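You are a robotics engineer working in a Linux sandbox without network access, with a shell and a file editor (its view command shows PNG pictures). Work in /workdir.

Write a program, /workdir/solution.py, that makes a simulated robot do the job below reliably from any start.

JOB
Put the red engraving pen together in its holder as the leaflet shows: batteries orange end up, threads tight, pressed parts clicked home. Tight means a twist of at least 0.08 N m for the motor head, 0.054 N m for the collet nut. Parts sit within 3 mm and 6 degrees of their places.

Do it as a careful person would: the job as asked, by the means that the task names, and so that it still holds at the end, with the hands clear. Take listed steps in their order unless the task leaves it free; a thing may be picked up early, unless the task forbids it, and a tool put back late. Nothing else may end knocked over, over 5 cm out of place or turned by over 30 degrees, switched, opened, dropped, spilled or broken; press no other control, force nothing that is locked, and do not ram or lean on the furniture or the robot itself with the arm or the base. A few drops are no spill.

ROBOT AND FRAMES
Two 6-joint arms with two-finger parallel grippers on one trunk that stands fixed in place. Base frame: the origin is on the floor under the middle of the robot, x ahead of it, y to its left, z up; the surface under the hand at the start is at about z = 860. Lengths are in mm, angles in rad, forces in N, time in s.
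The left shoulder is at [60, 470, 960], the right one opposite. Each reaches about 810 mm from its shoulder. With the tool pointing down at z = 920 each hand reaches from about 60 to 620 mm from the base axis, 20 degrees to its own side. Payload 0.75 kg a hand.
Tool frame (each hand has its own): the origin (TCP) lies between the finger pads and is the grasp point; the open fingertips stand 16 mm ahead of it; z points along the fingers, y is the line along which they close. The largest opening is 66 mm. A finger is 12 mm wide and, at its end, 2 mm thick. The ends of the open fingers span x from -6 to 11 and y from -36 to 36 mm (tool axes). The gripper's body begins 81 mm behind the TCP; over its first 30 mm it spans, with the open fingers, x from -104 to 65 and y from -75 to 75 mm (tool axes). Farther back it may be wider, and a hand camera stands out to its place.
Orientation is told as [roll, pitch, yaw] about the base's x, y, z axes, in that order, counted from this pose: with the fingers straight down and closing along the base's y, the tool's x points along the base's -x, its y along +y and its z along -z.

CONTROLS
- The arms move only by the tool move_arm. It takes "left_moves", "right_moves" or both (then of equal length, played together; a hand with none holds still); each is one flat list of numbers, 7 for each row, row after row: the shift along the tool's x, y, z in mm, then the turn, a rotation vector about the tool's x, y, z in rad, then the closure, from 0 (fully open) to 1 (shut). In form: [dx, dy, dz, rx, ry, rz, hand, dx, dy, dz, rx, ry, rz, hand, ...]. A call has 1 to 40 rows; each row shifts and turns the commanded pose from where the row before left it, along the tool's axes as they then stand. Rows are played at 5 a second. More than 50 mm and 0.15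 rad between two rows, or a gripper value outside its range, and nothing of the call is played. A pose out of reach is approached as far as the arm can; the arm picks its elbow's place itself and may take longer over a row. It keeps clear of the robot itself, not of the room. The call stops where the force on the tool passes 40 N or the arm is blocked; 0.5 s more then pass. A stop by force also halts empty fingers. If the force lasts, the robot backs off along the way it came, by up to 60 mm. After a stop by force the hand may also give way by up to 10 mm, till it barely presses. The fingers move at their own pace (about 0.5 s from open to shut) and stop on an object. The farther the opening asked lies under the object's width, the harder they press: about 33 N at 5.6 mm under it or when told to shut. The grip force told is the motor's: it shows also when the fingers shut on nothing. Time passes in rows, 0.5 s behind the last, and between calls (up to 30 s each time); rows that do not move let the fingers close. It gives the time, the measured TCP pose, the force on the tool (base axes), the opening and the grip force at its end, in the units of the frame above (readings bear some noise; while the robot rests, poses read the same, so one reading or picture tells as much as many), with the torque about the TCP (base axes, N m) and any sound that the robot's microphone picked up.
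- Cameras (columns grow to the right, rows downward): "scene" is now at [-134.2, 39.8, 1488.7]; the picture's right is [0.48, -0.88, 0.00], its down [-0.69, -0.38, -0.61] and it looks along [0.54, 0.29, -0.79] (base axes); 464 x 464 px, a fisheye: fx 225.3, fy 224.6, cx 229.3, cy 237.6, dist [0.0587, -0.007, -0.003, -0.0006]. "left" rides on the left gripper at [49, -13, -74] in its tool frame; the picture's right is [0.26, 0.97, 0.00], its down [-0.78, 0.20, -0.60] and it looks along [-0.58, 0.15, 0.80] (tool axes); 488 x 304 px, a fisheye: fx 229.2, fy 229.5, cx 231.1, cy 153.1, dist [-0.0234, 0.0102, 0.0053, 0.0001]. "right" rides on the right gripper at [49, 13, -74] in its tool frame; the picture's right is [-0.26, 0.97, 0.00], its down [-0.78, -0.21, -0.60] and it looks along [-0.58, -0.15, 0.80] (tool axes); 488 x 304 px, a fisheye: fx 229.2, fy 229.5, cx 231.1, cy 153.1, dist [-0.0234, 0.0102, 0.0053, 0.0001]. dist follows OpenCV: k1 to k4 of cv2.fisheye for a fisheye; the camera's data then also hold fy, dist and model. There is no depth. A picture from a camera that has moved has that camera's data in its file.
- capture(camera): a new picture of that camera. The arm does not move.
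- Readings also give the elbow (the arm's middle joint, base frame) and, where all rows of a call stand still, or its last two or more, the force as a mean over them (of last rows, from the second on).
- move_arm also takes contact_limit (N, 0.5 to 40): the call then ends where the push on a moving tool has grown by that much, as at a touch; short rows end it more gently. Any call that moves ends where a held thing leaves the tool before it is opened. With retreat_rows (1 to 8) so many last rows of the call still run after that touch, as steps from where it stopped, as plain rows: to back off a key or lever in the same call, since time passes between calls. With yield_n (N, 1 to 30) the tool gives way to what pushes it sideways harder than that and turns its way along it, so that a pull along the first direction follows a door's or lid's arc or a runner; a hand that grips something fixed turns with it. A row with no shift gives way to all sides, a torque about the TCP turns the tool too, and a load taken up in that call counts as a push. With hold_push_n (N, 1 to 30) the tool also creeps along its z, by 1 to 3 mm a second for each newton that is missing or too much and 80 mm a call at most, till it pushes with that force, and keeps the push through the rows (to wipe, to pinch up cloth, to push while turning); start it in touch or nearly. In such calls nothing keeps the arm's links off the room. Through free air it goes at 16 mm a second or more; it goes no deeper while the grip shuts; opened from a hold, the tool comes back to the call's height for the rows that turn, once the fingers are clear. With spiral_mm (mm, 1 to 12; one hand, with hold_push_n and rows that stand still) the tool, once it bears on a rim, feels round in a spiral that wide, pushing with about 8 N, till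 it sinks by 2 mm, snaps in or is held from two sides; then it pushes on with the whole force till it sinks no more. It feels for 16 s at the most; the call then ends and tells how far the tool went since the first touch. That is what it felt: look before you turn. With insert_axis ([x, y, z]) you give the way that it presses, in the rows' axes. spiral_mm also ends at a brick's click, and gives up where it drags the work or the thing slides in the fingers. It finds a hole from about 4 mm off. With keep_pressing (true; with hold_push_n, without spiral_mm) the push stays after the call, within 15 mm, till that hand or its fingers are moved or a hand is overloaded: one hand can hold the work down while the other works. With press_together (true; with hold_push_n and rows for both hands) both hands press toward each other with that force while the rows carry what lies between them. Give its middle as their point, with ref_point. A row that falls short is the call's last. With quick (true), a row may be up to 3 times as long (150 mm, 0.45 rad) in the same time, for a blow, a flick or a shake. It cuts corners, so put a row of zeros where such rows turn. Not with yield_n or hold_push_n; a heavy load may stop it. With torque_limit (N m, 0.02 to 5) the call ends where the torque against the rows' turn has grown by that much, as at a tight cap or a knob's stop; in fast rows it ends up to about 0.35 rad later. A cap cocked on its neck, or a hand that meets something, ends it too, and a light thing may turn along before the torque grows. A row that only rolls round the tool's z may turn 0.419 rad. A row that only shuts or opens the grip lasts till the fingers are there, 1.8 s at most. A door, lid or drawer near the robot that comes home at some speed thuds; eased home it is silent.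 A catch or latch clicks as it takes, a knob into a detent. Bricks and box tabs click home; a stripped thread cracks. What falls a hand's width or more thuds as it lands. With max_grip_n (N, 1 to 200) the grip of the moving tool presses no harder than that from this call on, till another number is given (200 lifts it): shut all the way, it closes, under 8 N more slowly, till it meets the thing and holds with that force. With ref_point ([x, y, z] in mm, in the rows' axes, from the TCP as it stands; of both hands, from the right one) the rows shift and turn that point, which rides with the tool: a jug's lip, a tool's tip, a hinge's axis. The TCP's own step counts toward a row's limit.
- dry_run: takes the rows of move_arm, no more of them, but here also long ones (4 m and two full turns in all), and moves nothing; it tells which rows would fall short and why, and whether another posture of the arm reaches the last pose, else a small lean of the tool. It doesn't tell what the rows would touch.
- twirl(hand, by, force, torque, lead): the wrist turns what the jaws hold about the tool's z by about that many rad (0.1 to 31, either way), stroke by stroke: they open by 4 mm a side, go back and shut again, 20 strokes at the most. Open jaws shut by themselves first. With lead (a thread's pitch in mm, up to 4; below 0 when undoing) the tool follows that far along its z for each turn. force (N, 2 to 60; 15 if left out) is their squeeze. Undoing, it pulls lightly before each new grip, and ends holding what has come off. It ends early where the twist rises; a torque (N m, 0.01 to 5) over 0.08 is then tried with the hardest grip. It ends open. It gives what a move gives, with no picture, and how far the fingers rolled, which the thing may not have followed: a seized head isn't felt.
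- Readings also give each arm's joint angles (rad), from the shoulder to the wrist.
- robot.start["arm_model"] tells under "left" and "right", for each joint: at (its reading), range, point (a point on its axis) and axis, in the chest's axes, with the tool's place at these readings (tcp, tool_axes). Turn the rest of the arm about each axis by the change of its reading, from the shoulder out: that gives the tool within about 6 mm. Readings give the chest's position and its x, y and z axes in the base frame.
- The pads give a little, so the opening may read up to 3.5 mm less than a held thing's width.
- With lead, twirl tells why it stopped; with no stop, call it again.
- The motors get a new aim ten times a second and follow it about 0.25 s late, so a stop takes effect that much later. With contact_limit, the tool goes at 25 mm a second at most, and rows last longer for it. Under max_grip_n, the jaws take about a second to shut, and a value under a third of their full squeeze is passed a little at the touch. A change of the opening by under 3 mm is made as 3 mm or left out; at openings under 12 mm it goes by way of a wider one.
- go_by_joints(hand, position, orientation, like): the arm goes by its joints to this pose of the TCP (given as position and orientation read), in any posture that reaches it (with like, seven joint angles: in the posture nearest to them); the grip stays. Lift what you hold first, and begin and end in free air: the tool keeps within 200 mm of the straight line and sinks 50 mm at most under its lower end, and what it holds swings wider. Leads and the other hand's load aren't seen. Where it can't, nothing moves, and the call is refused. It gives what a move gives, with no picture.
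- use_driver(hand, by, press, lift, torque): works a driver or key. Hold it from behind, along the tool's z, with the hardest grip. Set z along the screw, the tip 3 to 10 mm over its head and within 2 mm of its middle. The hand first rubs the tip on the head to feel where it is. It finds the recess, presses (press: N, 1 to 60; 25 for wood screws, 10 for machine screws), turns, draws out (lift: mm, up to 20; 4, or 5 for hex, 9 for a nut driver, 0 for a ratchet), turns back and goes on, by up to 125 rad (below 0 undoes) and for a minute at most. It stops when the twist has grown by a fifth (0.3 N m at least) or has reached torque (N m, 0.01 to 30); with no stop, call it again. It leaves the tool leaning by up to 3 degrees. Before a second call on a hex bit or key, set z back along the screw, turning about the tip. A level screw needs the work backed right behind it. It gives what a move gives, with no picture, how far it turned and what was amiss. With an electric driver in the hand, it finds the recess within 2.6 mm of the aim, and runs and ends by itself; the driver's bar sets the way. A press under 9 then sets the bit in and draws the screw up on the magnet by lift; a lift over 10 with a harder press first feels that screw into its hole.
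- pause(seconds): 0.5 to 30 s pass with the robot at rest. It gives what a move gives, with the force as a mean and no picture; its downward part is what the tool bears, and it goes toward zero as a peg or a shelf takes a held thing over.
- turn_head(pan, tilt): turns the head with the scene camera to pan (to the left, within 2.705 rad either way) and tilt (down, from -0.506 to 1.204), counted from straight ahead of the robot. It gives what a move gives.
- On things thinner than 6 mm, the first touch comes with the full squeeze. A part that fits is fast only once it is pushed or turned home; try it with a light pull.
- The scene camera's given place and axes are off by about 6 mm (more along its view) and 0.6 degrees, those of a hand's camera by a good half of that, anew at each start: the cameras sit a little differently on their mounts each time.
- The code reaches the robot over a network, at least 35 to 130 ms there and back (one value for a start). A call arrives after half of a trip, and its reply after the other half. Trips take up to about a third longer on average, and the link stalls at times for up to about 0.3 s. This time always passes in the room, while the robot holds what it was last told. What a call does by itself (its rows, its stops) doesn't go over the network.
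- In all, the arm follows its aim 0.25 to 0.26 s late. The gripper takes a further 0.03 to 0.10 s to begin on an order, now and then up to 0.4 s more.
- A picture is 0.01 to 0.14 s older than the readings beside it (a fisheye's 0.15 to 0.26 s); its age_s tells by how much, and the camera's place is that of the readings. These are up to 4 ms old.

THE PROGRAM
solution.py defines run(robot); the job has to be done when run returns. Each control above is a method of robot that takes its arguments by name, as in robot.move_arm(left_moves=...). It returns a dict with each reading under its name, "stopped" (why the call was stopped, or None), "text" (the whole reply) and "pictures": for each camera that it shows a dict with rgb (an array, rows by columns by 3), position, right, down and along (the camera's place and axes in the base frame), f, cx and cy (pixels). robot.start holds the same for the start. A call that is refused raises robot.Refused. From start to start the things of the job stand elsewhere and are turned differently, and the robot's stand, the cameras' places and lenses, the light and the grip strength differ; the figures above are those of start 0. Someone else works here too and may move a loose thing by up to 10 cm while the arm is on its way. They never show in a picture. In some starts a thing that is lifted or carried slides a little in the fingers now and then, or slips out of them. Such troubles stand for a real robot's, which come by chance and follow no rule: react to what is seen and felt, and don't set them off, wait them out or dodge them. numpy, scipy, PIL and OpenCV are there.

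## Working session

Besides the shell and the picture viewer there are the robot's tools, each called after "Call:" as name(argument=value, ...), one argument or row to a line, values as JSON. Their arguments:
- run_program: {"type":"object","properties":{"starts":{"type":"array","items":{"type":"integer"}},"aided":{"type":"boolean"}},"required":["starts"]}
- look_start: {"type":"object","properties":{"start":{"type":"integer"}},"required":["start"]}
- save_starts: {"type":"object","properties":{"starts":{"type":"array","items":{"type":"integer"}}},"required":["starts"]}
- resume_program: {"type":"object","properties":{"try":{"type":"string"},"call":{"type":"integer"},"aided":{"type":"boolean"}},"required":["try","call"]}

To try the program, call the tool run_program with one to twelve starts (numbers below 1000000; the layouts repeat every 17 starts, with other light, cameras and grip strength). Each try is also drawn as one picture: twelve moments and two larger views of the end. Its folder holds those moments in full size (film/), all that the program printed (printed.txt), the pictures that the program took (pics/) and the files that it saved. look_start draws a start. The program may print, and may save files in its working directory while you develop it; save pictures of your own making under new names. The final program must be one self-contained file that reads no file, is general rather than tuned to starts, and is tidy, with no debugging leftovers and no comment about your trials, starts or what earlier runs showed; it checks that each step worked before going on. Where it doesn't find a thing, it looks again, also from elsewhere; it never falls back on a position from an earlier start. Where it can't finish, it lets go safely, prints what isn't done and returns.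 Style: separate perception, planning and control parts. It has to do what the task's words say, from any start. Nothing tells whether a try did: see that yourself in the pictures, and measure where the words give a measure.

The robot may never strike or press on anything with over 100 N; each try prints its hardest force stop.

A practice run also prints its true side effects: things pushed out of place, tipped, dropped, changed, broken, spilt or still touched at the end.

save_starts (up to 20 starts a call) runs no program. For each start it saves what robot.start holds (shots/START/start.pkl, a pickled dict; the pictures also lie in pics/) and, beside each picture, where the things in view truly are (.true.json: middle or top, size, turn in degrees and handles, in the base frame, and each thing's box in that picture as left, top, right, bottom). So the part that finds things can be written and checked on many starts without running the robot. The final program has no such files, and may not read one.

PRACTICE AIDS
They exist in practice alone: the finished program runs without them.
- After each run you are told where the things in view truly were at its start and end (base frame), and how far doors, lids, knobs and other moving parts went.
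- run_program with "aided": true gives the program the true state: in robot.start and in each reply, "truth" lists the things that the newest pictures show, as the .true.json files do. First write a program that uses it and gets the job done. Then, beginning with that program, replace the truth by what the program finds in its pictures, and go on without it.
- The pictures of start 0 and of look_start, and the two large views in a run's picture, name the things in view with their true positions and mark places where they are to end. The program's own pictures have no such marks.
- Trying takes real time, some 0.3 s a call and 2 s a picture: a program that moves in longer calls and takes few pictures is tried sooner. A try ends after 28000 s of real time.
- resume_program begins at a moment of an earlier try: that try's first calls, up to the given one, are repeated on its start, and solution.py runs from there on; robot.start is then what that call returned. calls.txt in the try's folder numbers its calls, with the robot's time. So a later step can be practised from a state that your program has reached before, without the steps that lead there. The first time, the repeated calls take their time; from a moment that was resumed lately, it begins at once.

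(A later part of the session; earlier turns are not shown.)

```bash
cd /workdir && cat dev/d_plan.py dev/e_ctrl.py
```

```text
# ======================================================================================================
# Planning
# ======================================================================================================

GRIP_POINT = np.array([3., 0., 13.])
FULL_WIDTH, FULL_SQUEEZE = 66., 200.


class Step(NamedTuple):
    """One step of the leaflet.  The heights are those of the part's foot over the foot of its base."""
    part: str
    base: str
    fastening: str
    top: float          # height at which the part passes over everything
    mouth: float        # height at which it must be true within the play
    rest: float         # height at which it comes to rest or is let go
    seat: float         # height at which it ends
    play: float
    grip: float         # where it is held, over its foot
    opening: float
    width: float        # what the fingers read when they hold it
    squeeze: float = FULL_SQUEEZE


STEPS = [Step('barrel', 'holder', 'slide', 42, 42, 12, 12, .35, 55, 44, 20.6),
         Step('first battery', 'barrel', 'drop', 96, 96, 69, 4, .5, 36, 26, 9.1, 15),
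         Step('second battery', 'barrel', 'drop', 96, 96, 69, 48, .5, 36, 26, 9.1, 15),
         Step('motor head', 'barrel', 'thread', 96, 96, 91, 86, .4, 32, 34, 17.5),
         Step('sleeve', 'motor head', 'slide', 66, 43, 16, 16, .4, 16, 40, 22, 1),
         Step('nose ring', 'motor head', 'snap', 66, 66, 45.8, 44, .35, 6.2, 40, 24.1),
         Step('burr', 'motor head', 'slide', 66, 66, 56, 56, .3, 27, 20, 1.),
         Step('collet nut', 'motor head', 'thread', 94, 94, 56, 53.7, .4, 8, 28, 12.5),
         Step('cap', 'motor head', 'snap', 94, 72, 54.5, 53, .6, 28, 38, 18.5)]


def hand_at(point, R):
    """The tool pose with these axes that has the point between its fingertips."""
    return pose(point - R @ GRIP_POINT, R)


class Planner:
    """Finds postures and paths that are in reach and keep clear of the things and of the other arm."""
    LINK_RADIUS = 42.
    TRAVEL_MARGIN = 16.

    def __init__(self, bodies, obstacles):
        self.bodies, self.obstacles = bodies, obstacles

    @staticmethod
    def link_points(arm, q):
        shoulder, _, elbow, wrist = arm.calibration.joints(q)[:4]
        return np.vstack([np.linspace(shoulder, elbow, 8)[3:], np.linspace(elbow, wrist, 11)[1:]])

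    def skin(self, arm, q, width):
        """Points over the arm and its load, the room that each needs, and how many lie on fingers and load."""
        T = arm.calibration.true(q)
        fine = [arm.gripper.fingers_skin(width)] + [apply(b.place, b.skin) for b in self.bodies if b.carrier is arm]
        fine, frame, links = apply(T, np.vstack(fine)), apply(T, arm.gripper.frame_skin), self.link_points(arm, q)
        room = np.repeat([0, 4, self.LINK_RADIUS], [len(fine), len(frame), len(links)])
        return np.vstack([fine, frame, links]), room, len(fine)

    def gap_to_things(self, arm, q, width, touching=()):
        """The least gap from the arm at q to the things.  Its fingers and load may meet those in `touching`."""
        points, room, fine = self.skin(arm, q, width)
        gaps = [(points[:, 2] - room).min() - TABLE_Z]
        for body in self.bodies + self.obstacles:
            if body.carrier not in (arm, arm.partner):
                first = fine * (body in touching)
                gaps.append((body.distance(points[first:]) - room[first:]).min())
        return min(gaps)

    def gap_to_partner(self, arm, q, width, postures=()):
        """The least gap from the arm at q to the other arm, as that stands and in these postures."""
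        (points, room, _), partner, gaps = self.skin(arm, q, width), arm.partner, []
        for posture in [partner.q, *postures]:
            T = partner.calibration.true(posture)
            solids = partner.gripper.solids(T, partner.width)
            solids += [(shape, T @ b.place) for b in self.bodies if b.carrier is partner for shape in b.shapes]
            links = norm(points[:, None] - self.link_points(partner, posture)).min(1) - self.LINK_RADIUS - 5
            gaps += [links] + [shape.distance(apply(inverse(frame), points)) - 12 for shape, frame in solids]
        return (np.min(gaps, 0) - room).min()

    def clearance(self, arm, q):
        return min(self.gap_to_things(arm, q, arm.width), self.gap_to_partner(arm, q, arm.width))

    @staticmethod
    def posture(arm, T, near=np.zeros(6), slack=4.):
        """Motor angles for a pose that leave the arm some reach to spare, or None."""
        q = arm.calibration.motors(T, near)
        return None if q is None or arm.linkage.slack(arm.linkage.forward(q)) < slack else q

    @staticmethod
    def strain(arm, q):
        """How awkward a posture is for fine moves: stretched out, or with the wrist straight or twisted."""
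        slack = arm.linkage.slack(arm.linkage.forward(q))
        return 12 / slack + 4 * max(0, .45 - abs(q[4])) + .25 * q[3] ** 2 + max(0, abs(q[5]) - 2.6) * 3

    def fine_postures(self, arm, poses):
        """Motor angles for poses that follow each other, all fit for fine moves, or None."""
        found = [np.zeros(6)]
        for T in poses:
            q = self.posture(arm, T, found[-1], 12)
            if q is None or abs(q[4]) < .3 or (len(found) > 1 and np.abs(q - found[-1]).max() > 1):
                return None
            found.append(q)
        return found[1:]

    def shaft(self, arm, T, height):
        """The cost of working straight up and down over a pose, and the postures at both ends, or None."""
        postures = self.fine_postures(arm, [T, shifted(T, UP * height)])
        return postures and (max(self.strain(arm, q) for q in postures), postures)

    def leg_is_clear(self, arm, start, end, margin):
        reach = np.abs(end - start) @ [600, 550, 450, 180, 230, 110] + 1e-6
        done = 0.
        while done < 1:
            gap = self.clearance(arm, start + (end - start) * done)
            if gap < margin:
                return False
            done += max(gap - margin, 10) / reach
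        return True

    def detours(self, arm, q):
        """Postures above this one and drawn back from it."""
        T = arm.calibration.true(q)
        back = unit((arm.linkage.shoulder - T[:3, 3]) * [1, 1, 0])
        shifts = [UP * rise + away for rise in (0, 40, 90, 160, 240)
                  for away in (0, 70 * back, 160 * back, np.array([-110, 0, 0]))]
        found = [self.posture(arm, shifted(T, shift), q) for shift in shifts[1:]]
        return [via for via in found if via is not None and self.clearance(arm, via) > self.TRAVEL_MARGIN]

    def route(self, arm, goal):
        """Postures to go through on the way to the goal, the goal last."""
        start, checked = arm.q, {}
        leaving, arriving = (min(self.TRAVEL_MARGIN, self.clearance(arm, q) - 2) for q in (start, goal))
        if arriving < -3:
            raise Trouble(f'the {arm.side} arm has no room where it is to go')
        if self.leg_is_clear(arm, start, goal, max(min(leaving, arriving), 8)):
            return [goal]

        def clear(a, b):
            if (id(a), id(b)) not in checked:
                margin = min(leaving if a is start else self.TRAVEL_MARGIN, arriving if b is goal else self.TRAVEL_MARGIN)
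                checked[id(a), id(b)] = self.leg_is_clear(arm, a, b, margin)
            return checked[id(a), id(b)]

        first, last = self.detours(arm, start), self.detours(arm, goal)
        paths = [[start, via, goal] for via in first + last] + [[start, a, b, goal] for a in first for b in last]
        paths.sort(key=lambda path: norm(np.diff(path, axis=0) * [1, 1, .8, .3, .4, .2]).sum() + .1 * len(path))
        for path in paths:
            if clear(*path[:2]) and clear(*path[-2:]) and clear(*path[1:3]):
                return path[1:]
        raise Trouble(f'the {arm.side} arm has no clear way')

    @staticmethod
    def cheapest(options, gap_of, wanted, least, complaint):
        """Of (cost, choice) pairs the best, where a gap that falls short of the wanted one costs too."""
        best, lowest = None, np.inf
        for cost, choice in sorted(options, key=lambda option: option[0]):
            if cost >= lowest:
                break
            gap = gap_of(choice)
            cost += 2 * max(0, 1 - (gap - least) / (wanted - least)) ** 2
            if gap >= least and cost < lowest:
                best, lowest = choice, cost
        if best is None:
            raise Trouble(complaint)
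        return best

    def viewpoint(self, arm, target, turn, tilt, distance, postures=()):
        """A posture from which the hand's camera sees the target, as nearly as asked as there is room.

        `turn` counts in degrees from the arm's own direction; `postures` are those that the other arm will take.
        """
        options, toward, partner = [], heading(target - arm.linkage.shoulder), arm.partner
        for aside, lean, away in itertools.product(range(-80, 81, 10), range(5, 66, 10), (135, 165, 190, 220, 260, 300)):
            R = leaning(toward + aside * DEG, lean * DEG)
            q = self.posture(arm, pose(target - R @ (arm.mount[:3, 3] + arm.mount[:3, 2] * away), R))
            if q is not None:
                cost = abs(aside - turn) / 50 + abs(lean - tilt) / 60 + 2 * abs(np.log(away / distance))
                options.append((cost + .2 * self.strain(arm, q), q))

        def gap_of(q):
            eye = apply(arm.calibration.true(q), arm.mount[:3, 3])
            solids = [(shape, body.pose) for body in self.obstacles for shape in body.shapes]
            if any(shape.hides(apply(inverse(T), [target]), apply(inverse(T), eye), -10.)[0] for shape, T in solids):
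                return -1
            gap = self.gap_to_things(arm, q, FULL_WIDTH)
            return min(gap, self.gap_to_partner(arm, q, FULL_WIDTH, postures)) if postures and gap > 12 else gap

        return self.cheapest(options, gap_of, 25, 12, f'the {arm.side} hand has nowhere to look from')

    def grips(self, arm, part, held):
        """The ways to take the part with the tool at `held` in its frame, or that turned about its axis.

        Gives the cost, the turn and the postures of each.
        """
        for spin in part.turns:
            T = part.pose @ pose(R=rot_z(spin)) @ held
            shaft = abs(T[2, 1]) < .3 and T[2, 2] < -.3 and self.shaft(arm, T, 50)
            if shaft:
                aside = (1 - T[:2, 2] @ unit(T[:2, 3] - arm.linkage.shoulder[:2]) / norm(T[:2, 2])) * norm(T[:2, 2])
                yield shaft[0] + 3 * abs(T[2, 1]) + .4 * aside, spin, shaft[1]

    def seats(self, arm, base, part, step, held):
        """The same for bringing the part that is held so to its base."""
        for turn in part.turns:
            T = base.pose @ pose(UP * step.rest, rot_z(turn)) @ held
            aside = abs(wrap(heading(T[:3, 2]) - heading(T[:3, 3] - arm.linkage.shoulder)))
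            shaft = aside < 1.7 and self.shaft(arm, T, step.top - step.rest + 25)
            if shaft:
                yield shaft[0] + aside ** 2, turn, shaft[1]

    def grasp(self, arms, part, step, base, shunned):
        """The best arm for the part, and its tool's pose in the part's frame.

        With a base, the grip must also serve to put the part on it.  Grips like the shunned ones cost more.
        """
        options = []
        for arm, flip, tilt in itertools.product(arms, (0, np.pi), range(25, 96 if base else 156, 10)):
            held = hand_at(UP * step.grip, leaning(0, tilt * DEG) @ rot_z(flip))
            seats = sorted(self.seats(arm, base, part, step, held), key=lambda seat: seat[0]) if base else [(0, 0, [])]
            for (cost, _, placing), (more, spin, picking) in itertools.product(seats[:1], self.grips(arm, part, held)):
                grip = pose(R=rot_z(spin)) @ held
                cost += more + abs(min(tilt, 180 - tilt) - 45) / 40 + flip / 3
                cost += sum(np.exp(-norm(rotvec(part.pose[:3, :3] @ grip[:3, :3] @ R.T)) ** 2 / .3)
                            for who, R in shunned if who is arm)
                options.append((cost, (arm, grip, picking, placing)))

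        def gap_of(choice):
            arm, _, picking, placing = choice
            return min([self.gap_to_things(arm, q, step.opening, [part]) for q in picking]
                       + [self.gap_to_things(arm, q, step.opening, self.bodies) for q in placing])

        return self.cheapest(options, gap_of, 8, -.5, f'no hand can take the {part.name} where it is')[:2]

    def seating(self, arm, part, step, base):
        """The best turn of the held part on its base, and the arm's postures at the foot and the top of its way."""
        options = [(cost, choice) for cost, *choice in self.seats(arm, base, part, step, inverse(part.place))]
        return self.cheapest(options, lambda choice: self.gap_to_things(arm, choice[1][0], arm.width, self.bodies),
                             8, -.5, f'the {part.name} is held so that it cannot be put on')

    def resting_place(self, arm, part, board):
        """Where on the board the held part is best put down, so that it can be taken well from there."""
        held, options = inverse(part.place), []
        spin = pose(R=rot_z(-heading(held[:3, 2])))
        for spot, (height, attitudes) in itertools.product(level_grid((0, 0, BOARD_TOP), 60, 150, 30), part.stances(True)):
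            for attitude in attitudes:
                T = shifted(attitude, apply(board.pose, spot)) @ spin
                shaft = (T @ held)[2, 2] < -.3 and self.shaft(arm, T @ held, 50)
                if shaft:
                    facing = max(-T[:2, 2] @ unit(T[:2, 3] - a.linkage.shoulder[:2]) for a in (arm, arm.partner))
                    options.append((shaft[0] - max(2 * facing, 2.5 * T[2, 2]) + norm(spot[:2]) / 200, (T, shaft[1])))

        def gap_of(choice):
            T, postures = choice
            around = min(b.distance(apply(T, part.skin) + 12 * UP).min() for b in self.bodies if b is not part)
            return min([around - 10] + [self.gap_to_things(arm, q, arm.width + 16, [board]) for q in postures])

        return self.cheapest(options, gap_of, 15, 1, f'there is nowhere to put the {part.name} down')[0]

    def strokes(self, arms, part, step):
        """The best arm to turn the part with, and its tool's axes at the beginning of a stroke and the sweep."""
        point, options = part.point(step.grip), []
        for arm, tilt, sweep, middle in itertools.product(arms, (35, 45, 55, 65), (100, 75), range(-60, 61, 10)):
            azimuths = heading(point - arm.linkage.shoulder) + (middle + np.linspace(.5, -.5, 9) * sweep) * DEG
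            poses = [hand_at(point, leaning(azimuth, tilt * DEG)) for azimuth in azimuths]
            postures = self.fine_postures(arm, [shifted(poses[0], UP * 60)] + poses + [shifted(poses[-1], UP * 60)])
            if postures:
                cost = np.mean([self.strain(arm, q) for q in postures]) + abs(tilt - 45) / 40 + (100 - sweep) / 20
                options.append((cost, (arm, poses[0][:3, :3], sweep * DEG, postures)))

        def gap_of(choice):
            return min(self.gap_to_things(choice[0], q, step.opening, self.bodies) for q in choice[-1])

        return self.cheapest(options, gap_of, 20, 4, f'no hand can turn the {part.name}')[:3]

    def parking(self, arm):
        """A posture that leaves the work to the other arm."""
        options = []
        for waist, radius, height in itertools.product((15, 30, 45, 60, 75), (230, 300), (1080, 1140, 1200)):
            azimuth = arm.linkage.mirror * waist * DEG
            point = arm.linkage.shoulder * [1, 1, 0] + rot_z(azimuth) @ [radius, 0, height]
            q = self.posture(arm, pose(point, leaning(azimuth, 15 * DEG)))
            if q is not None:
                options.append((abs(waist - 45) / 60 + (height - 1080) / 200 + (radius - 230) / 300, q))
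        return self.cheapest(options, lambda q: self.gap_to_things(arm, q, FULL_WIDTH), 45, 15,
                             f'the {arm.side} arm has nowhere to wait')


# ======================================================================================================
# Control
# ======================================================================================================

class Rig:
    """The robot: makes the calls, keeps both arms' readings up to date and collects what is heard."""

    def __init__(self, robot):
        self.robot, self.heard = robot, ''
        self.arms = left, right = [Arm(self, side, robot.start) for side in ('left', 'right')]
        left.partner, right.partner = right, left

    def call(self, name, **arguments):
        try:
            reply = getattr(self.robot, name)(**arguments)
        except self.robot.Refused as refusal:
            raise Trouble(f'{name} was refused: {refusal}') from None
        self.heard += reply.get('heard') or ''
        for arm in self.arms if 'left_position' in reply else ():
            arm.note(reply)
        return reply


class Arm:
    """One arm.  `pose` is the true pose of its tool, `aim` the pose that its motors were last told.

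    The joints are soft and stick, so the aim has to lead the wanted pose by what weight, friction and
    push take away.  `bias` is a further lead that is learned from the misses where the arm works.
    """
    STIFFNESS = np.array([290., 290., 295., 110., 110., 110.]) * 1e3
    SAG = np.array([.0117, .007, .014])
    FRICTION = np.array([.003, .0085, .0075, .004, .0035, .004])

    def __init__(self, rig, side, start):
        model = start['arm_model'][side]
        self.rig, self.side, self.partner, self.latest = rig, side, None, None
        self.linkage = Linkage(side, np.add(model['point'][1], np.round(start['chest position'])))
        self.calibration = Calibration(self.linkage)
        given = camera_pose(start['pictures'][side])
        self.mount = self.given_mount = inverse(self.linkage.forward(self.linkage.from_reading(model['at']))) @ given
        self.gripper = Gripper(self.mount)
        self.note(start)
        self.aim, self.bias, self.closure = self.read, np.zeros(6), 0.

    def note(self, reply):
        self.q = self.linkage.from_reading(reply[f'{self.side}_joint angles'])
        R = Rotation.from_euler('xyz', reply[f'{self.side}_orientation']).as_matrix() @ FINGERS_DOWN
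        self.read = pose(reply[f'{self.side}_position'], R)
        self.pose = self.calibration.true(self.q, self.read)
        self.width = reply[f'{self.side}_grip_width']

    def picture(self):
        data = self.rig.call('capture', camera=self.side)['pictures'][self.side]
        self.read = camera_pose(data) @ inverse(self.given_mount)
        self.pose = self.calibration.true(self.q, self.read)
        self.latest = Picture(data, self.pose, self.mount, self.calibration.doubt(self.q), self,
                              self.gripper.solids(self.partner.pose, self.partner.width))
        return self.latest

    def learn(self, cov):
        """Takes the fitted pose of the latest picture into the calibration."""
        correction = twist_between(self.calibration.true(self.q, self.read), self.latest.base)
        self.calibration.learn(self.q, correction, cov)
        self.pose = self.calibration.true(self.q, self.read)

    def motors(self, T):
        q = self.calibration.motors(nudged(T, self.bias), self.q)
        if q is None:
            raise Trouble(f'a pose is out of the {self.side} arm\'s reach')
        return q

    def leading(self, q, way=np.zeros(6), push=0.):
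        """The aim that holds the motors at q while they are about to move that way.

        With `push`, the fingertips also press straight down with that force.
        """
        loads, J = self.calibration.loads(q), self.linkage.jacobian(q)
        friction = self.FRICTION * np.r_[1, abs(loads[1, 0]), 1, 1, 1, 1] * np.tanh(8 * unit(way))
        rise = (lever(self.linkage.forward(q)[:3, :3] @ GRIP_POINT) @ J)[2]
        return self.linkage.forward(q - loads @ self.SAG + friction - push * rise / self.STIFFNESS)

    def miss(self, T, point=GRIP_POINT):
        """How far the tool's own point lies from where the pose would have it."""
        return apply(T, point) - apply(self.pose, point)

    def outward(self):
        return unit((self.pose[:3, 3] - self.linkage.shoulder) * [1, 1, 0])

    def swing_to(self, q, splits=2):
        """Goes by the joints to these motor angles, in shorter legs where the robot refuses a long one."""
        told = q - self.calibration.loads(q) @ self.SAG
        aim = self.linkage.forward(told)
        try:
            reply = self.rig.call('go_by_joints', hand=self.side, position=aim[:3, 3].tolist(),
                                  orientation=Rotation.from_matrix(aim[:3, :3] @ FINGERS_DOWN).as_euler('xyz').tolist(),
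                                  like=self.linkage.to_reading(told).tolist())
        except Trouble:
            if not splits:
                raise
            self.swing_to((self.q + q) / 2, splits - 1)
            self.swing_to(q, splits - 1)
        else:
            self.aim, self.bias = aim, np.zeros(6)
            self.check(reply)

    def play(self, aims, still=0, **options):
        """Sends the motors through these aims, one a row unless they lie far apart."""
        rows = []
        for aim in aims:
            twist = twist_between(self.aim, aim)
            parts = int(max(norm(twist[:3]) / 45, norm(twist[3:]) / .14)) + 1
            for _ in range(parts):
                rows += [*twist.reshape(2, 3).dot(self.aim[:3, :3]).ravel() / parts, self.closure]
                self.aim = nudged(self.aim, twist / parts)
        rows += [0, 0, 0, 0, 0, 0, self.closure] * still
        for first in range(0, len(rows), 7 * 40):
            moves = {f'{self.side}_moves': [float(x) for x in rows[first:first + 7 * 40]]}
            self.check(self.rig.call('move_arm', **moves, **options))

    def check(self, reply):
        if reply['stopped'] or 'out of reach' in reply['text']:
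            self.aim, self.bias = self.leading(self.q), np.zeros(6)
            raise Trouble(f'the {self.side} arm stopped short: {reply["stopped"] or "out of reach"}')

    def follow(self, poses, still=0):
        """Moves the tool through these poses, one a row."""
        path = [self.motors(T) for T in [self.pose] + poses]
        ways = np.diff(path, axis=0)
        self.play([self.leading(q, way) for q, way in zip(path, [ways[0], *ways])], still)

    def glide(self, T, pace=6.):
        """Moves the tool straight to a pose."""
        twist = twist_between(self.pose, T)
        rows = int(max(norm(twist[:3]) / pace, norm(twist[3:]) / .06)) + 1
        self.follow([nudged(self.pose, twist * (i + 1) / rows) for i in range(rows)])

    def rise(self, height):
        """Lifts the tool straight up, slowly at first."""
        self.follow([shifted(self.pose, UP * h) for h in height * np.linspace(0, 1, int(height ** .5 * 1.6))[1:] ** 1.5])

    def orbit(self, T, centre, start, end):
        """Swings the tool about an upright axis, between two angles that count from the pose.  Returns the miss."""
        angles = np.linspace(start, end, int(abs(end - start) / (7 * DEG)) + 2)[1:]
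        poses = [nudged(T, np.r_[0, 0, 0, 0, 0, angle], centre) for angle in angles]
        self.follow(poses, 1)
        return self.miss(poses[-1])

    def align(self, T, point, within, room):
        """Brings the tool's own point down to the pose's, keeping within `room` of its upright.

        The joints stick and jump in small moves, so each try takes a run-up, always from the same side.
        """
        aside = np.cross(UP, self.outward()) * room
        for attempt in range(8):
            miss, turn = self.miss(T, point), twist_between(self.pose, T)[3:]
            ease = 1 + attempt / 8
            if norm(miss[:2]) < within * ease and -2.5 < miss[2] < 1.5 and norm(turn) < .8 * DEG * ease:
                return
            if attempt:
                self.bias += lever(-T[:3, :3] @ point) @ np.r_[miss, turn] * max(.35, .8 / attempt ** .5)
            self.follow([shifted(T, aside * a + UP * h) for a, h in
                         ((.5, 9), (1, 15), (.5, 12), (0, 9), (0, 6), (0, 3), (0, 0))], 1)

    def sink(self, T, point=GRIP_POINT, pace=3., force=3.):
        """Lowers the tool's own point to the pose's, till it is there or bears on something.  Returns the height left."""
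        start, top = self.aim, -self.miss(T, point)[2]
        lowest, push = np.inf, 0.
        while True:
            miss, outward = self.miss(T, point), self.outward()
            left = -miss[2]
            lowest, push = (left, 0.) if left < lowest - .7 else (lowest, push + 3)
            if left < .7 or push > force:
                return left
            down = np.clip(left, 1.5, pace)
            if not push:
                start = shifted(start, outward * np.clip(miss @ outward * .5, -.15 * down, .15 * down))
            bearing = twist_between(self.leading(self.q), self.leading(self.q, push=push))
            aim = nudged(shifted(start, UP * (lowest - top - down)), bearing)
            self.play([nudged(self.aim, twist_between(self.aim, aim) / 2), aim])

    def press(self, T, push):
        """Holds the tool toward a pose while it presses down."""
        q = self.motors(T)
        aim = self.leading(q, self.motors(shifted(T, -UP)) - q, push)
        self.play([nudged(self.aim, twist_between(self.aim, aim) / 2), aim], 2)

    def relax(self):
        """Takes all push out of the joints without moving them."""
        self.play([self.leading(self.motors(self.pose))])

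    def set_width(self, width, squeeze=FULL_SQUEEZE):
        """Opens or shuts the fingers, and waits until they are there."""
        closure = 1 - width / FULL_WIDTH
        if closure != self.closure:
            self.closure = closure
            self.play([], 1, max_grip_n=squeeze)
```

```bash
cd /workdir && cat dev/z_dev.py dev/x31.py dev/x32.py dev/dev.py; cat tools/lib2.py; ls tools tmp | head -100
```

```text
# ---- development harness (not part of the final program) ----
import pickle, time, traceback, io, os, sys, functools
np.set_printoptions(precision=1,suppress=True,linewidth=250)
D6=np.array([1,1,1,57.3,57.3,57.3])
class Rec:
    def __init__(s,r): s.r=r; s.start=r.start; s.Refused=r.Refused; s.n=0; s.log=[]; s.clock=r.start.get('clock',0); s.truth=r.start.get('truth')
    def __getattr__(s,name):
        f=getattr(s.r,name)
        def g(**kw):
            s.n+=1
            try: d=f(**kw)
            except s.Refused as e: print('  REFUSED',s.n,name,str(e)[:150]); s.n-=1; raise
            s.clock=d.get('clock',s.clock); s.truth=d.get('truth',s.truth); s.log.append((s.n,name,kw,{k:v for k,v in d.items() if k!='pictures'}))
            snd=[l for l in d.get('text','').split('\n') if l and not l.startswith(('left','right','clock','chest','head pan','picture','truth'))]
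            if snd and name!='capture': print('  ![%d %s]'%(s.n,name),' | '.join(snd)[:300])
            return d
        return g
REC=None
class Pk(pickle.Pickler):
    def persistent_id(s,o):
        if o is REC and o is not None: return 'robot'
        if isinstance(o,type) and globals().get(o.__name__) is o and o.__module__==Rec.__module__: return o.__name__
        if isinstance(o,dict) and o and all(isinstance(k,float) for k in o): return 'empty'
        if isinstance(o,np.ndarray) and o.dtype==np.float32 and o.ndim==3: return 'none'
class Up(pickle.Unpickler):
    def persistent_load(s,k): return REC if k=='robot' else {} if k=='empty' else None if k=='none' else globals()[k]
def dump(o,f): 
    with open(f,'wb') as h: Pk(h).dump(o)
def load(f): return Up(open(f,'rb')).load()
def revive(p): p.image=cv2.GaussianBlur(p.rgb.astype('f4'),(0,0),.7); return p
def overlay(eyes,p,sc=2,wanted=None):
    im=cv2.resize(np.ascontiguousarray(p.rgb[:,:,::-1]),None,fx=sc,fy=sc,interpolation=cv2.INTER_CUBIC); o=eyes.outline(p,wanted); off,c=p.find_edges(o.pixels,o.normals,2)
    for u,r,k in zip(o.pixels,off,c): cv2.circle(im,tuple(np.round(((u+.5)*sc-.5)*8).astype(int).tolist()),6,(0,255,0) if abs(r)<.6 and k>2 else (255,0,255),-1,cv2.LINE_AA,3)
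    return np.ascontiguousarray(im[::-1,::-1]) if p.arm else im
DEPTH=[0]
def hook(cls,name,after=None,before=None):
    f=cls.__dict__[name]; static=isinstance(f,staticmethod); f=f.__func__ if static else f
    @functools.wraps(f)
    def g(*a,**k):
        state=before(*a,**k) if before else None; n0=REC.n if REC else 0; t0=time.process_time()
        try: r=f(*a,**k)
        except Trouble as e:
            if not getattr(e,'told',0): print('  TROUBLE',REC and REC.n,name,e); e.told=1
            raise
        if after and REC:
            t=after(r,state,*a,**k)
            if t: print('%d-%d %s %s'%(n0,REC.n,name,t)+(' cpu%.0f'%(time.process_time()-t0) if time.process_time()-t0>3 else ''))
        return r
    setattr(cls,name,staticmethod(g) if static else g)
def tipdesc(T): return 't%.0f h%.0f%s'%(np.arccos(-T[2,2])/DEG,heading(T[:3,2])/DEG,'f' if T[2,0]>0 else '')
def _look(r,st,W,arms,part,base=None):
    pics=[a.latest for a in arms]; dump((W.bodies,None,pics),'v%04d_%s.pkl'%(REC.n,part.name[:4]))
    s='%s %.2f'%(part.name[:6],r)
    for a,p,T in zip(arms,pics,st[0]): s+=' %s:%.2f/%.2f%s'%(a.side[0],W.eyes.score([p]),W.eyes.score([p],[part]),twist_between(T,p.base)[:3])
    tw=twist_between(st[1],part.place); s+=' mv%.1f/%.1f'%(norm(tw[:3]),norm(tw[3:])/DEG)
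    if base: rel=inverse(base.pose)@part.pose; s+=' rel%s lean%.1f'%(rel[:3,3],np.arccos(min(1,rel[2,2]))/DEG)
    return s
def _glance(r,st,W,arm,target,*v):
    if arm.latest is st: return 'NO VIEW %s'%(v,)
    p=arm.latest; dump((W.bodies,None,[p]),'v%04d_glance.pkl'%REC.n)
    return '%s %s %.2f d%.0f %s'%(arm.side[0],'ok' if r else 'BAD',W.eyes.score([p]),norm(p.eye-target),tipdesc(p.base))
def _do(J,step):
    dump((J,REC.n),'ck_%d.pkl'%STEPS.index(step)); print('== STEP',STEPS.index(step),step.part,'call',REC.n,'t=%.0f real %.0f'%(REC.clock,time.time()-T0))
def hooks():
    hook(Workplace,'look',_look,lambda W,arms,part,base=None:([a.pose for a in arms],part.place))
    hook(Workplace,'glance',_glance,lambda W,arm,*a:arm.latest)
    hook(Workplace,'find_furniture',lambda r,s,W,*a:'%s %s'%(W.board.place[:2,3],W.leaflet.place[:2,3]))
    for n in ('search','travel','move'): hook(Workplace,n)
    hook(Finder,'find',lambda r,s,F,pics,p,spots:'%s %.2f edge %.2f rel%s t%.0f h%.0f'%(p.name,r,F.eyes.score(pics,[p]),apply(inverse(F.board.pose),p.middle),np.arccos(np.clip(p.pose[2,2],-1,1))/DEG,heading(p.pose[:3,2])/DEG))
    hook(Planner,'grasp',lambda r,s,P,arms,part,*a:'%s %s part-tilt %.0f'%(r[0].side,tipdesc(part.pose@r[1]),np.arccos(-r[1][2,2])/DEG))
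    hook(Planner,'seating',lambda r,s,P,arm,*a:tipdesc(arm.calibration.true(r[1][0])))
    hook(Planner,'strokes',lambda r,s,*a:'%s %s %.0f'%(r[0].side,tipdesc(r[1]),r[2]/DEG))
    hook(Arm,'align',lambda r,s,a,T,p,*x:'%s'%a.miss(T,p))
    hook(Arm,'sink',lambda r,s,a,T,p=GRIP_POINT,*x,**k:'%s'%a.miss(T,p))
    hook(Arm,'press',lambda r,s,a,T,f:'%d %s'%(f,a.miss(T)))
    hook(Arm,'set_width',lambda r,s,a,w,*f:w==0 and not STROKE[0] and 'width %.1f'%a.width)
    STROKE=[0]
    def _stroke(r,s,arm,part,step,R,*a): STROKE[0]=0; return 'miss%s bias%s'%(arm.miss(hand_at(part.point(step.grip),R)),arm.bias[:3])
    hook(Job,'stroke',_stroke,lambda *a:STROKE.__setitem__(0,1))
    for n in ('approach','take','put_on','screw','check','recover','put_down','snap','watch','feel'): hook(Job,n)
    hook(Job,'do',lambda r,s,J,st:tr(st.part.split()[-1],'holder'),_do)
_run=run
def main(robot): _run(robot)
def run(robot):
    global REC,T0
    REC=Rec(robot); T0=time.time(); hooks()
    try: main(REC)
    except Exception: traceback.print_exc(file=sys.stdout)
    finally:
        pickle.dump(REC.log,open('log.pkl','wb')); print('END calls',REC.n,'t=%.0f real %.0f'%(REC.clock,time.time()-T0)); print(' '*3000)
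def resume(robot,folder,k):
    J,REC.n=load('/workdir/runs/%s/ck_%s.pkl'%(folder,k))
    for a in J.arms: a.note(robot.start)
    return J
def go_on(robot,folder,k,end=9):
    J=resume(robot,folder,k)
    for st in STEPS[k:end]: J.do(st)
    if end<9: _do(J,STEPS[end])
    else: [J.place.park(a) for a in J.arms]
def tr(*names):
    if REC.truth: print('   TRUE',*['%s %s y%d t%d z%s;'%(t['name'][:9],t['centre'][:2],t['yaw'],t['tilt'],t['foot_top_z']) for t in REC.truth or [] if any(n in t['name'] for n in names)])
def main(robot):
    J=Job(robot); W=J.place; insp=Workplace.inspect; find=Finder.find; last={}
    def find2(F,pics,part,spots): last[part.name]=pics; return find(F,pics,part,spots)
    Finder.find=find2
    W.survey(); dump((J,last),'close.pkl'); dump((J,REC.n),'ck_0.pkl')
def main(robot): go_on(robot,'045_start38',0,4)

import sys,pickle,json,glob,time,os
for f in ('a_geom','b_model','c_see','d_plan','e_ctrl','f_job','g_run','z_dev'):
    if os.path.exists(f'/workdir/dev/{f}.py'): exec(compile(open(f'/workdir/dev/{f}.py').read(),f,'exec'))
def grid(ims,cols,out='/workdir/tmp/a.png'):
    h=max(i.shape[0] for i in ims); w=max(i.shape[1] for i in ims); ims=[cv2.copyMakeBorder(i,0,h-i.shape[0],0,w-i.shape[1],0) for i in ims]
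    while len(ims)%cols: ims.append(np.zeros_like(ims[0]))
    cv2.imwrite(out,np.vstack([np.hstack(ims[i:i+cols]) for i in range(0,len(ims),cols)]))
def rundir(n): return glob.glob('/workdir/runs/%03d_*'%int(n))[0]
def view(run,call):
    f=glob.glob(rundir(run)+'/v%04d_*.pkl'%int(call))[-1]; b,a,p=load(f); return Eyes(b),[revive(x) for x in p],f.split('/')[-1][:-4]
COL=[(200,0,0),(0,0,220),(0,150,0),(0,140,255),(160,0,160),(120,120,0),(0,0,0)]
def plot(curves,title='',w=310,h=300):
    im=np.full((h,w,3),255,'u1'); X=np.concatenate([c[0] for c in curves]); Y=np.concatenate([c[1] for c in curves])
    x0,x1,y0,y1=X.min(),X.max()+1e-9,Y.min(),Y.max()+1e-9
    fx=lambda x:(30+(x-x0)/(x1-x0)*(w-38)); fy=lambda y:(h-18-(y-y0)/(y1-y0)*(h-36))
    for lo,hi,ax in ((x0,x1,0),(y0,y1,1)):
        st=10**np.floor(np.log10((hi-lo)/2.5)); st*=1 if (hi-lo)/st<8 else 2 if (hi-lo)/st<16 else 5
        for v in np.arange(np.ceil(lo/st),hi/st)*st:
            if ax==0: cv2.line(im,(int(fx(v)),15),(int(fx(v)),h-15),(220,)*3); cv2.putText(im,'%g'%round(v,4),(int(fx(v))-8,h-3),0,.35,(0,0,0))
            else: cv2.line(im,(28,int(fy(v))),(w,int(fy(v))),(220,)*3); cv2.putText(im,'%g'%round(v,4),(0,int(fy(v))+3),0,.35,(0,0,0))
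    for (x,y),c in zip(curves,COL):
        P=np.c_[fx(np.array(x)),fy(np.array(y))].round().astype(int); cv2.polylines(im,[P],False,c,1,cv2.LINE_AA)
        for p in P: cv2.circle(im,tuple(p.tolist()),2,c,-1)
    cv2.putText(im,title,(35,11),0,.4,(0,0,0)); return im
tmp:
a.png
b.png
ba.pkl
fing.pkl
fing2.pkl
found0.pkl
found1.pkl
hm.py
leaf0.png
leaf1.png
leaf10.png
leaf2.png
leaf3.png
leaf4.png
leaf5.png
leaf6.png
leaf7.png
leaf8.png
leaf9.png
m1.py
o0
o1
p.py
s0_left.png
s0_right.png
s0_scene.png
scenes.png
t1.py
t10.py
t11.py
t12.py
t13.py
t14.py
t2.py
t3.py
t4.py
t5.py
t6.py
t7.py
t8.py
t9.py

tools:
ba.py
cq.py
crop.py
em.py
fing.py
fing2.py
jan.py
jan2.py
lg.py
lib.py
lib2.py
mont.py
ov1.py
ov2.py
rect.py
side.py
starts.py
stiff.py
sv.py
truth17.py
v.py
```

```bash
cd /workdir && ./pr 46 200 | head -70
```

```text
== STEP 0 barrel call 34 t=84 real 0
34-34 grasp left t45 h-90 part-tilt 45
37-39 look barrel 0.47 l:0.49/0.47[-1.5 -3. 2.4] mv0.5/0.4
40-41 align [0.4 -0.8 0.6]
41-42 sink [0.6 -0.8 0.4]
42-43 set_width width 20.9
43-45 look barrel 0.57 l:0.57/0.57[-0.8 -0.8 0.3] mv3.0/2.4
46-46 seating t43 h-91
49-52 look barrel 0.57 l:0.52/0.51[-1.6 0.1 2.2] r:0.56/0.67[-0.5 -0.5 -1.6] mv4.2/3.5 rel[-3.1 4.3 75.7] lean3.0
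53-56 look barrel 0.52 l:0.52/0.52[-0. -0.5 0.2] r:0.53/0.51[0.6 0.7 -0.6] mv0.2/0.5 rel[-0.8 -0.4 51.3] lean0.6
56-61 align [-0.4 -0.3 -0.8]
61-64 sink [-0.8 -0.8 1. ]
64-72 sink [-0.9 -0.3 -0.2]
76-79 look barrel 0.57 l:0.51/0.56[-1. 0.1 1.6] r:0.54/0.58[0.8 0.4 -0.5] mv0.1/2.6 rel[0.1 0. 12. ] lean0.6
 TRUE battery b [355.0, -60.0] y-91 t0 z[881.0, 977.0]; assembly [355.0, -60.0] y-90 t0 z[869.0, 911.0];
== STEP 1 first battery call 79 t=143 real 77
79-79 grasp right t45 h50 part-tilt 45
84-86 look first 0.69 r:0.65/0.69[1. 1.4 1.3] mv0.1/0.1
87-88 align [0.1 0. 1.2]
88-89 sink [0. -0.1 -0. ]
89-90 set_width width 9.1
90-92 look first 0.58 r:0.63/0.58[0.8 0.7 -0.2] mv0.6/0.5
93-93 seating t45 h48
95-98 look first 0.63 l:0.41/0.54[-1.2 -0.6 2. ] r:0.61/0.70[1.4 0. 0. ] mv0.4/0.4 rel[1.1 1.9 118.3] lean0.9
99-102 look first 0.57 l:0.40/0.42[-0.7 -0.5 1.1] r:0.62/0.72[0.6 0.6 -0.1] mv0.1/0.3 rel[-0.4 0.7 105.8] lean0.4
102-104 align [0.1 -0.1 -0.2]
104-107 sink [0.5 -0.2 0.1]
107-115 sink [-0.4 -0.7 -0.6]
119-122 look first 0.31 l:0.39/0.28[-1.1 -0.5 1.1] r:0.53/0.31[0.4 1. 0.5] mv13.5/3.4 rel[-0.6 -0.3 55.5] lean3.4
 TROUBLE 122 check the first battery does not sit in its place
122-122 grasp left t44 h-67 part-tilt 45
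127-129 look first 0.19 l:0.41/0.19[-0.6 -0.6 0.2] mv0.7/0.1
 TROUBLE 129 approach the first battery is not where it was
131-133 glance l ok 0.52 d262 t6 h-65
133-135 glance l ok 0.52 d222 t24 h-31
135-138 glance r ok 0.58 d264 t5 h58
138-140 glance r ok 0.54 d221 t25 h27
140-140 find first battery 0.08 edge 0.20 rel[102. -130.4 21.4] t0 h-23 cpu6
140-143 glance r ok 0.49 d141 t15 h-32 cpu3
143-146 glance r ok 0.56 d297 t15 h14
146-146 find first battery 0.00 edge 0.16 rel[102. -130.4 21.4] t0 h-23
146-149 glance l ok 0.48 d267 t26 h-68
149-151 glance l ok 0.45 d224 t35 h-40
151-154 glance r ok 0.44 d266 t6 h44
154-156 glance r ok 0.56 d218 t25 h10
156-156 find first battery 0.04 edge 0.12 rel[166. 271.9 5. ] t90 h12 cpu7
156-158 glance l BAD 0.14 d168 t14 h-69
158-160 glance l BAD 0.18 d168 t15 h10
160-164 glance r BAD 0.24 d222 t36 h55
164-167 glance l BAD 0.11 d173 t15 h-35
167-167 find first battery 0.00 edge 0.00 rel[166. 271.9 5. ] t90 h12
167-169 glance l ok 0.50 d252 t6 h-44
169-171 glance l ok 0.61 d224 t25 h-23
171-174 glance r ok 0.60 d264 t6 h67
174-176 glance r ok 0.66 d218 t24 h33
176-176 find first battery 0.03 edge 0.11 rel[-149.3 193. 5.1] t90 h84 cpu7
176-179 glance l BAD 0.25 d171 t15 h-108
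179-181 glance l ok 0.42 d168 t15 h-30
181-184 glance r ok 0.48 d170 t15 h78
184-184 find first battery 0.00 edge 0.11 rel[-149.3 193. 5.1] t90 h84
184-186 glance l ok 0.57 d268 t6 h-55
186-190 glance l ok 0.51 d255 t24 h-22
190-194 glance r ok 0.60 d263 t5 h44
194-197 glance r ok 0.56 d262 t26 h17
197-197 find first battery 0.05 edge 0.08 rel[47.5 2.3 26. ] t90 h-120 cpu7
197-199 glance r ok 0.59 d192 t16 h12
199-202 glance r ok 0.51 d170 t14 h89
202-202 find first battery 0.00 edge 0.05 rel[47.5 2.3 26. ] t90 h-120
202-204 glance l ok 0.48 d266 t5 h-68
204-206 glance l ok 0.45 d221 t25 h-42
```

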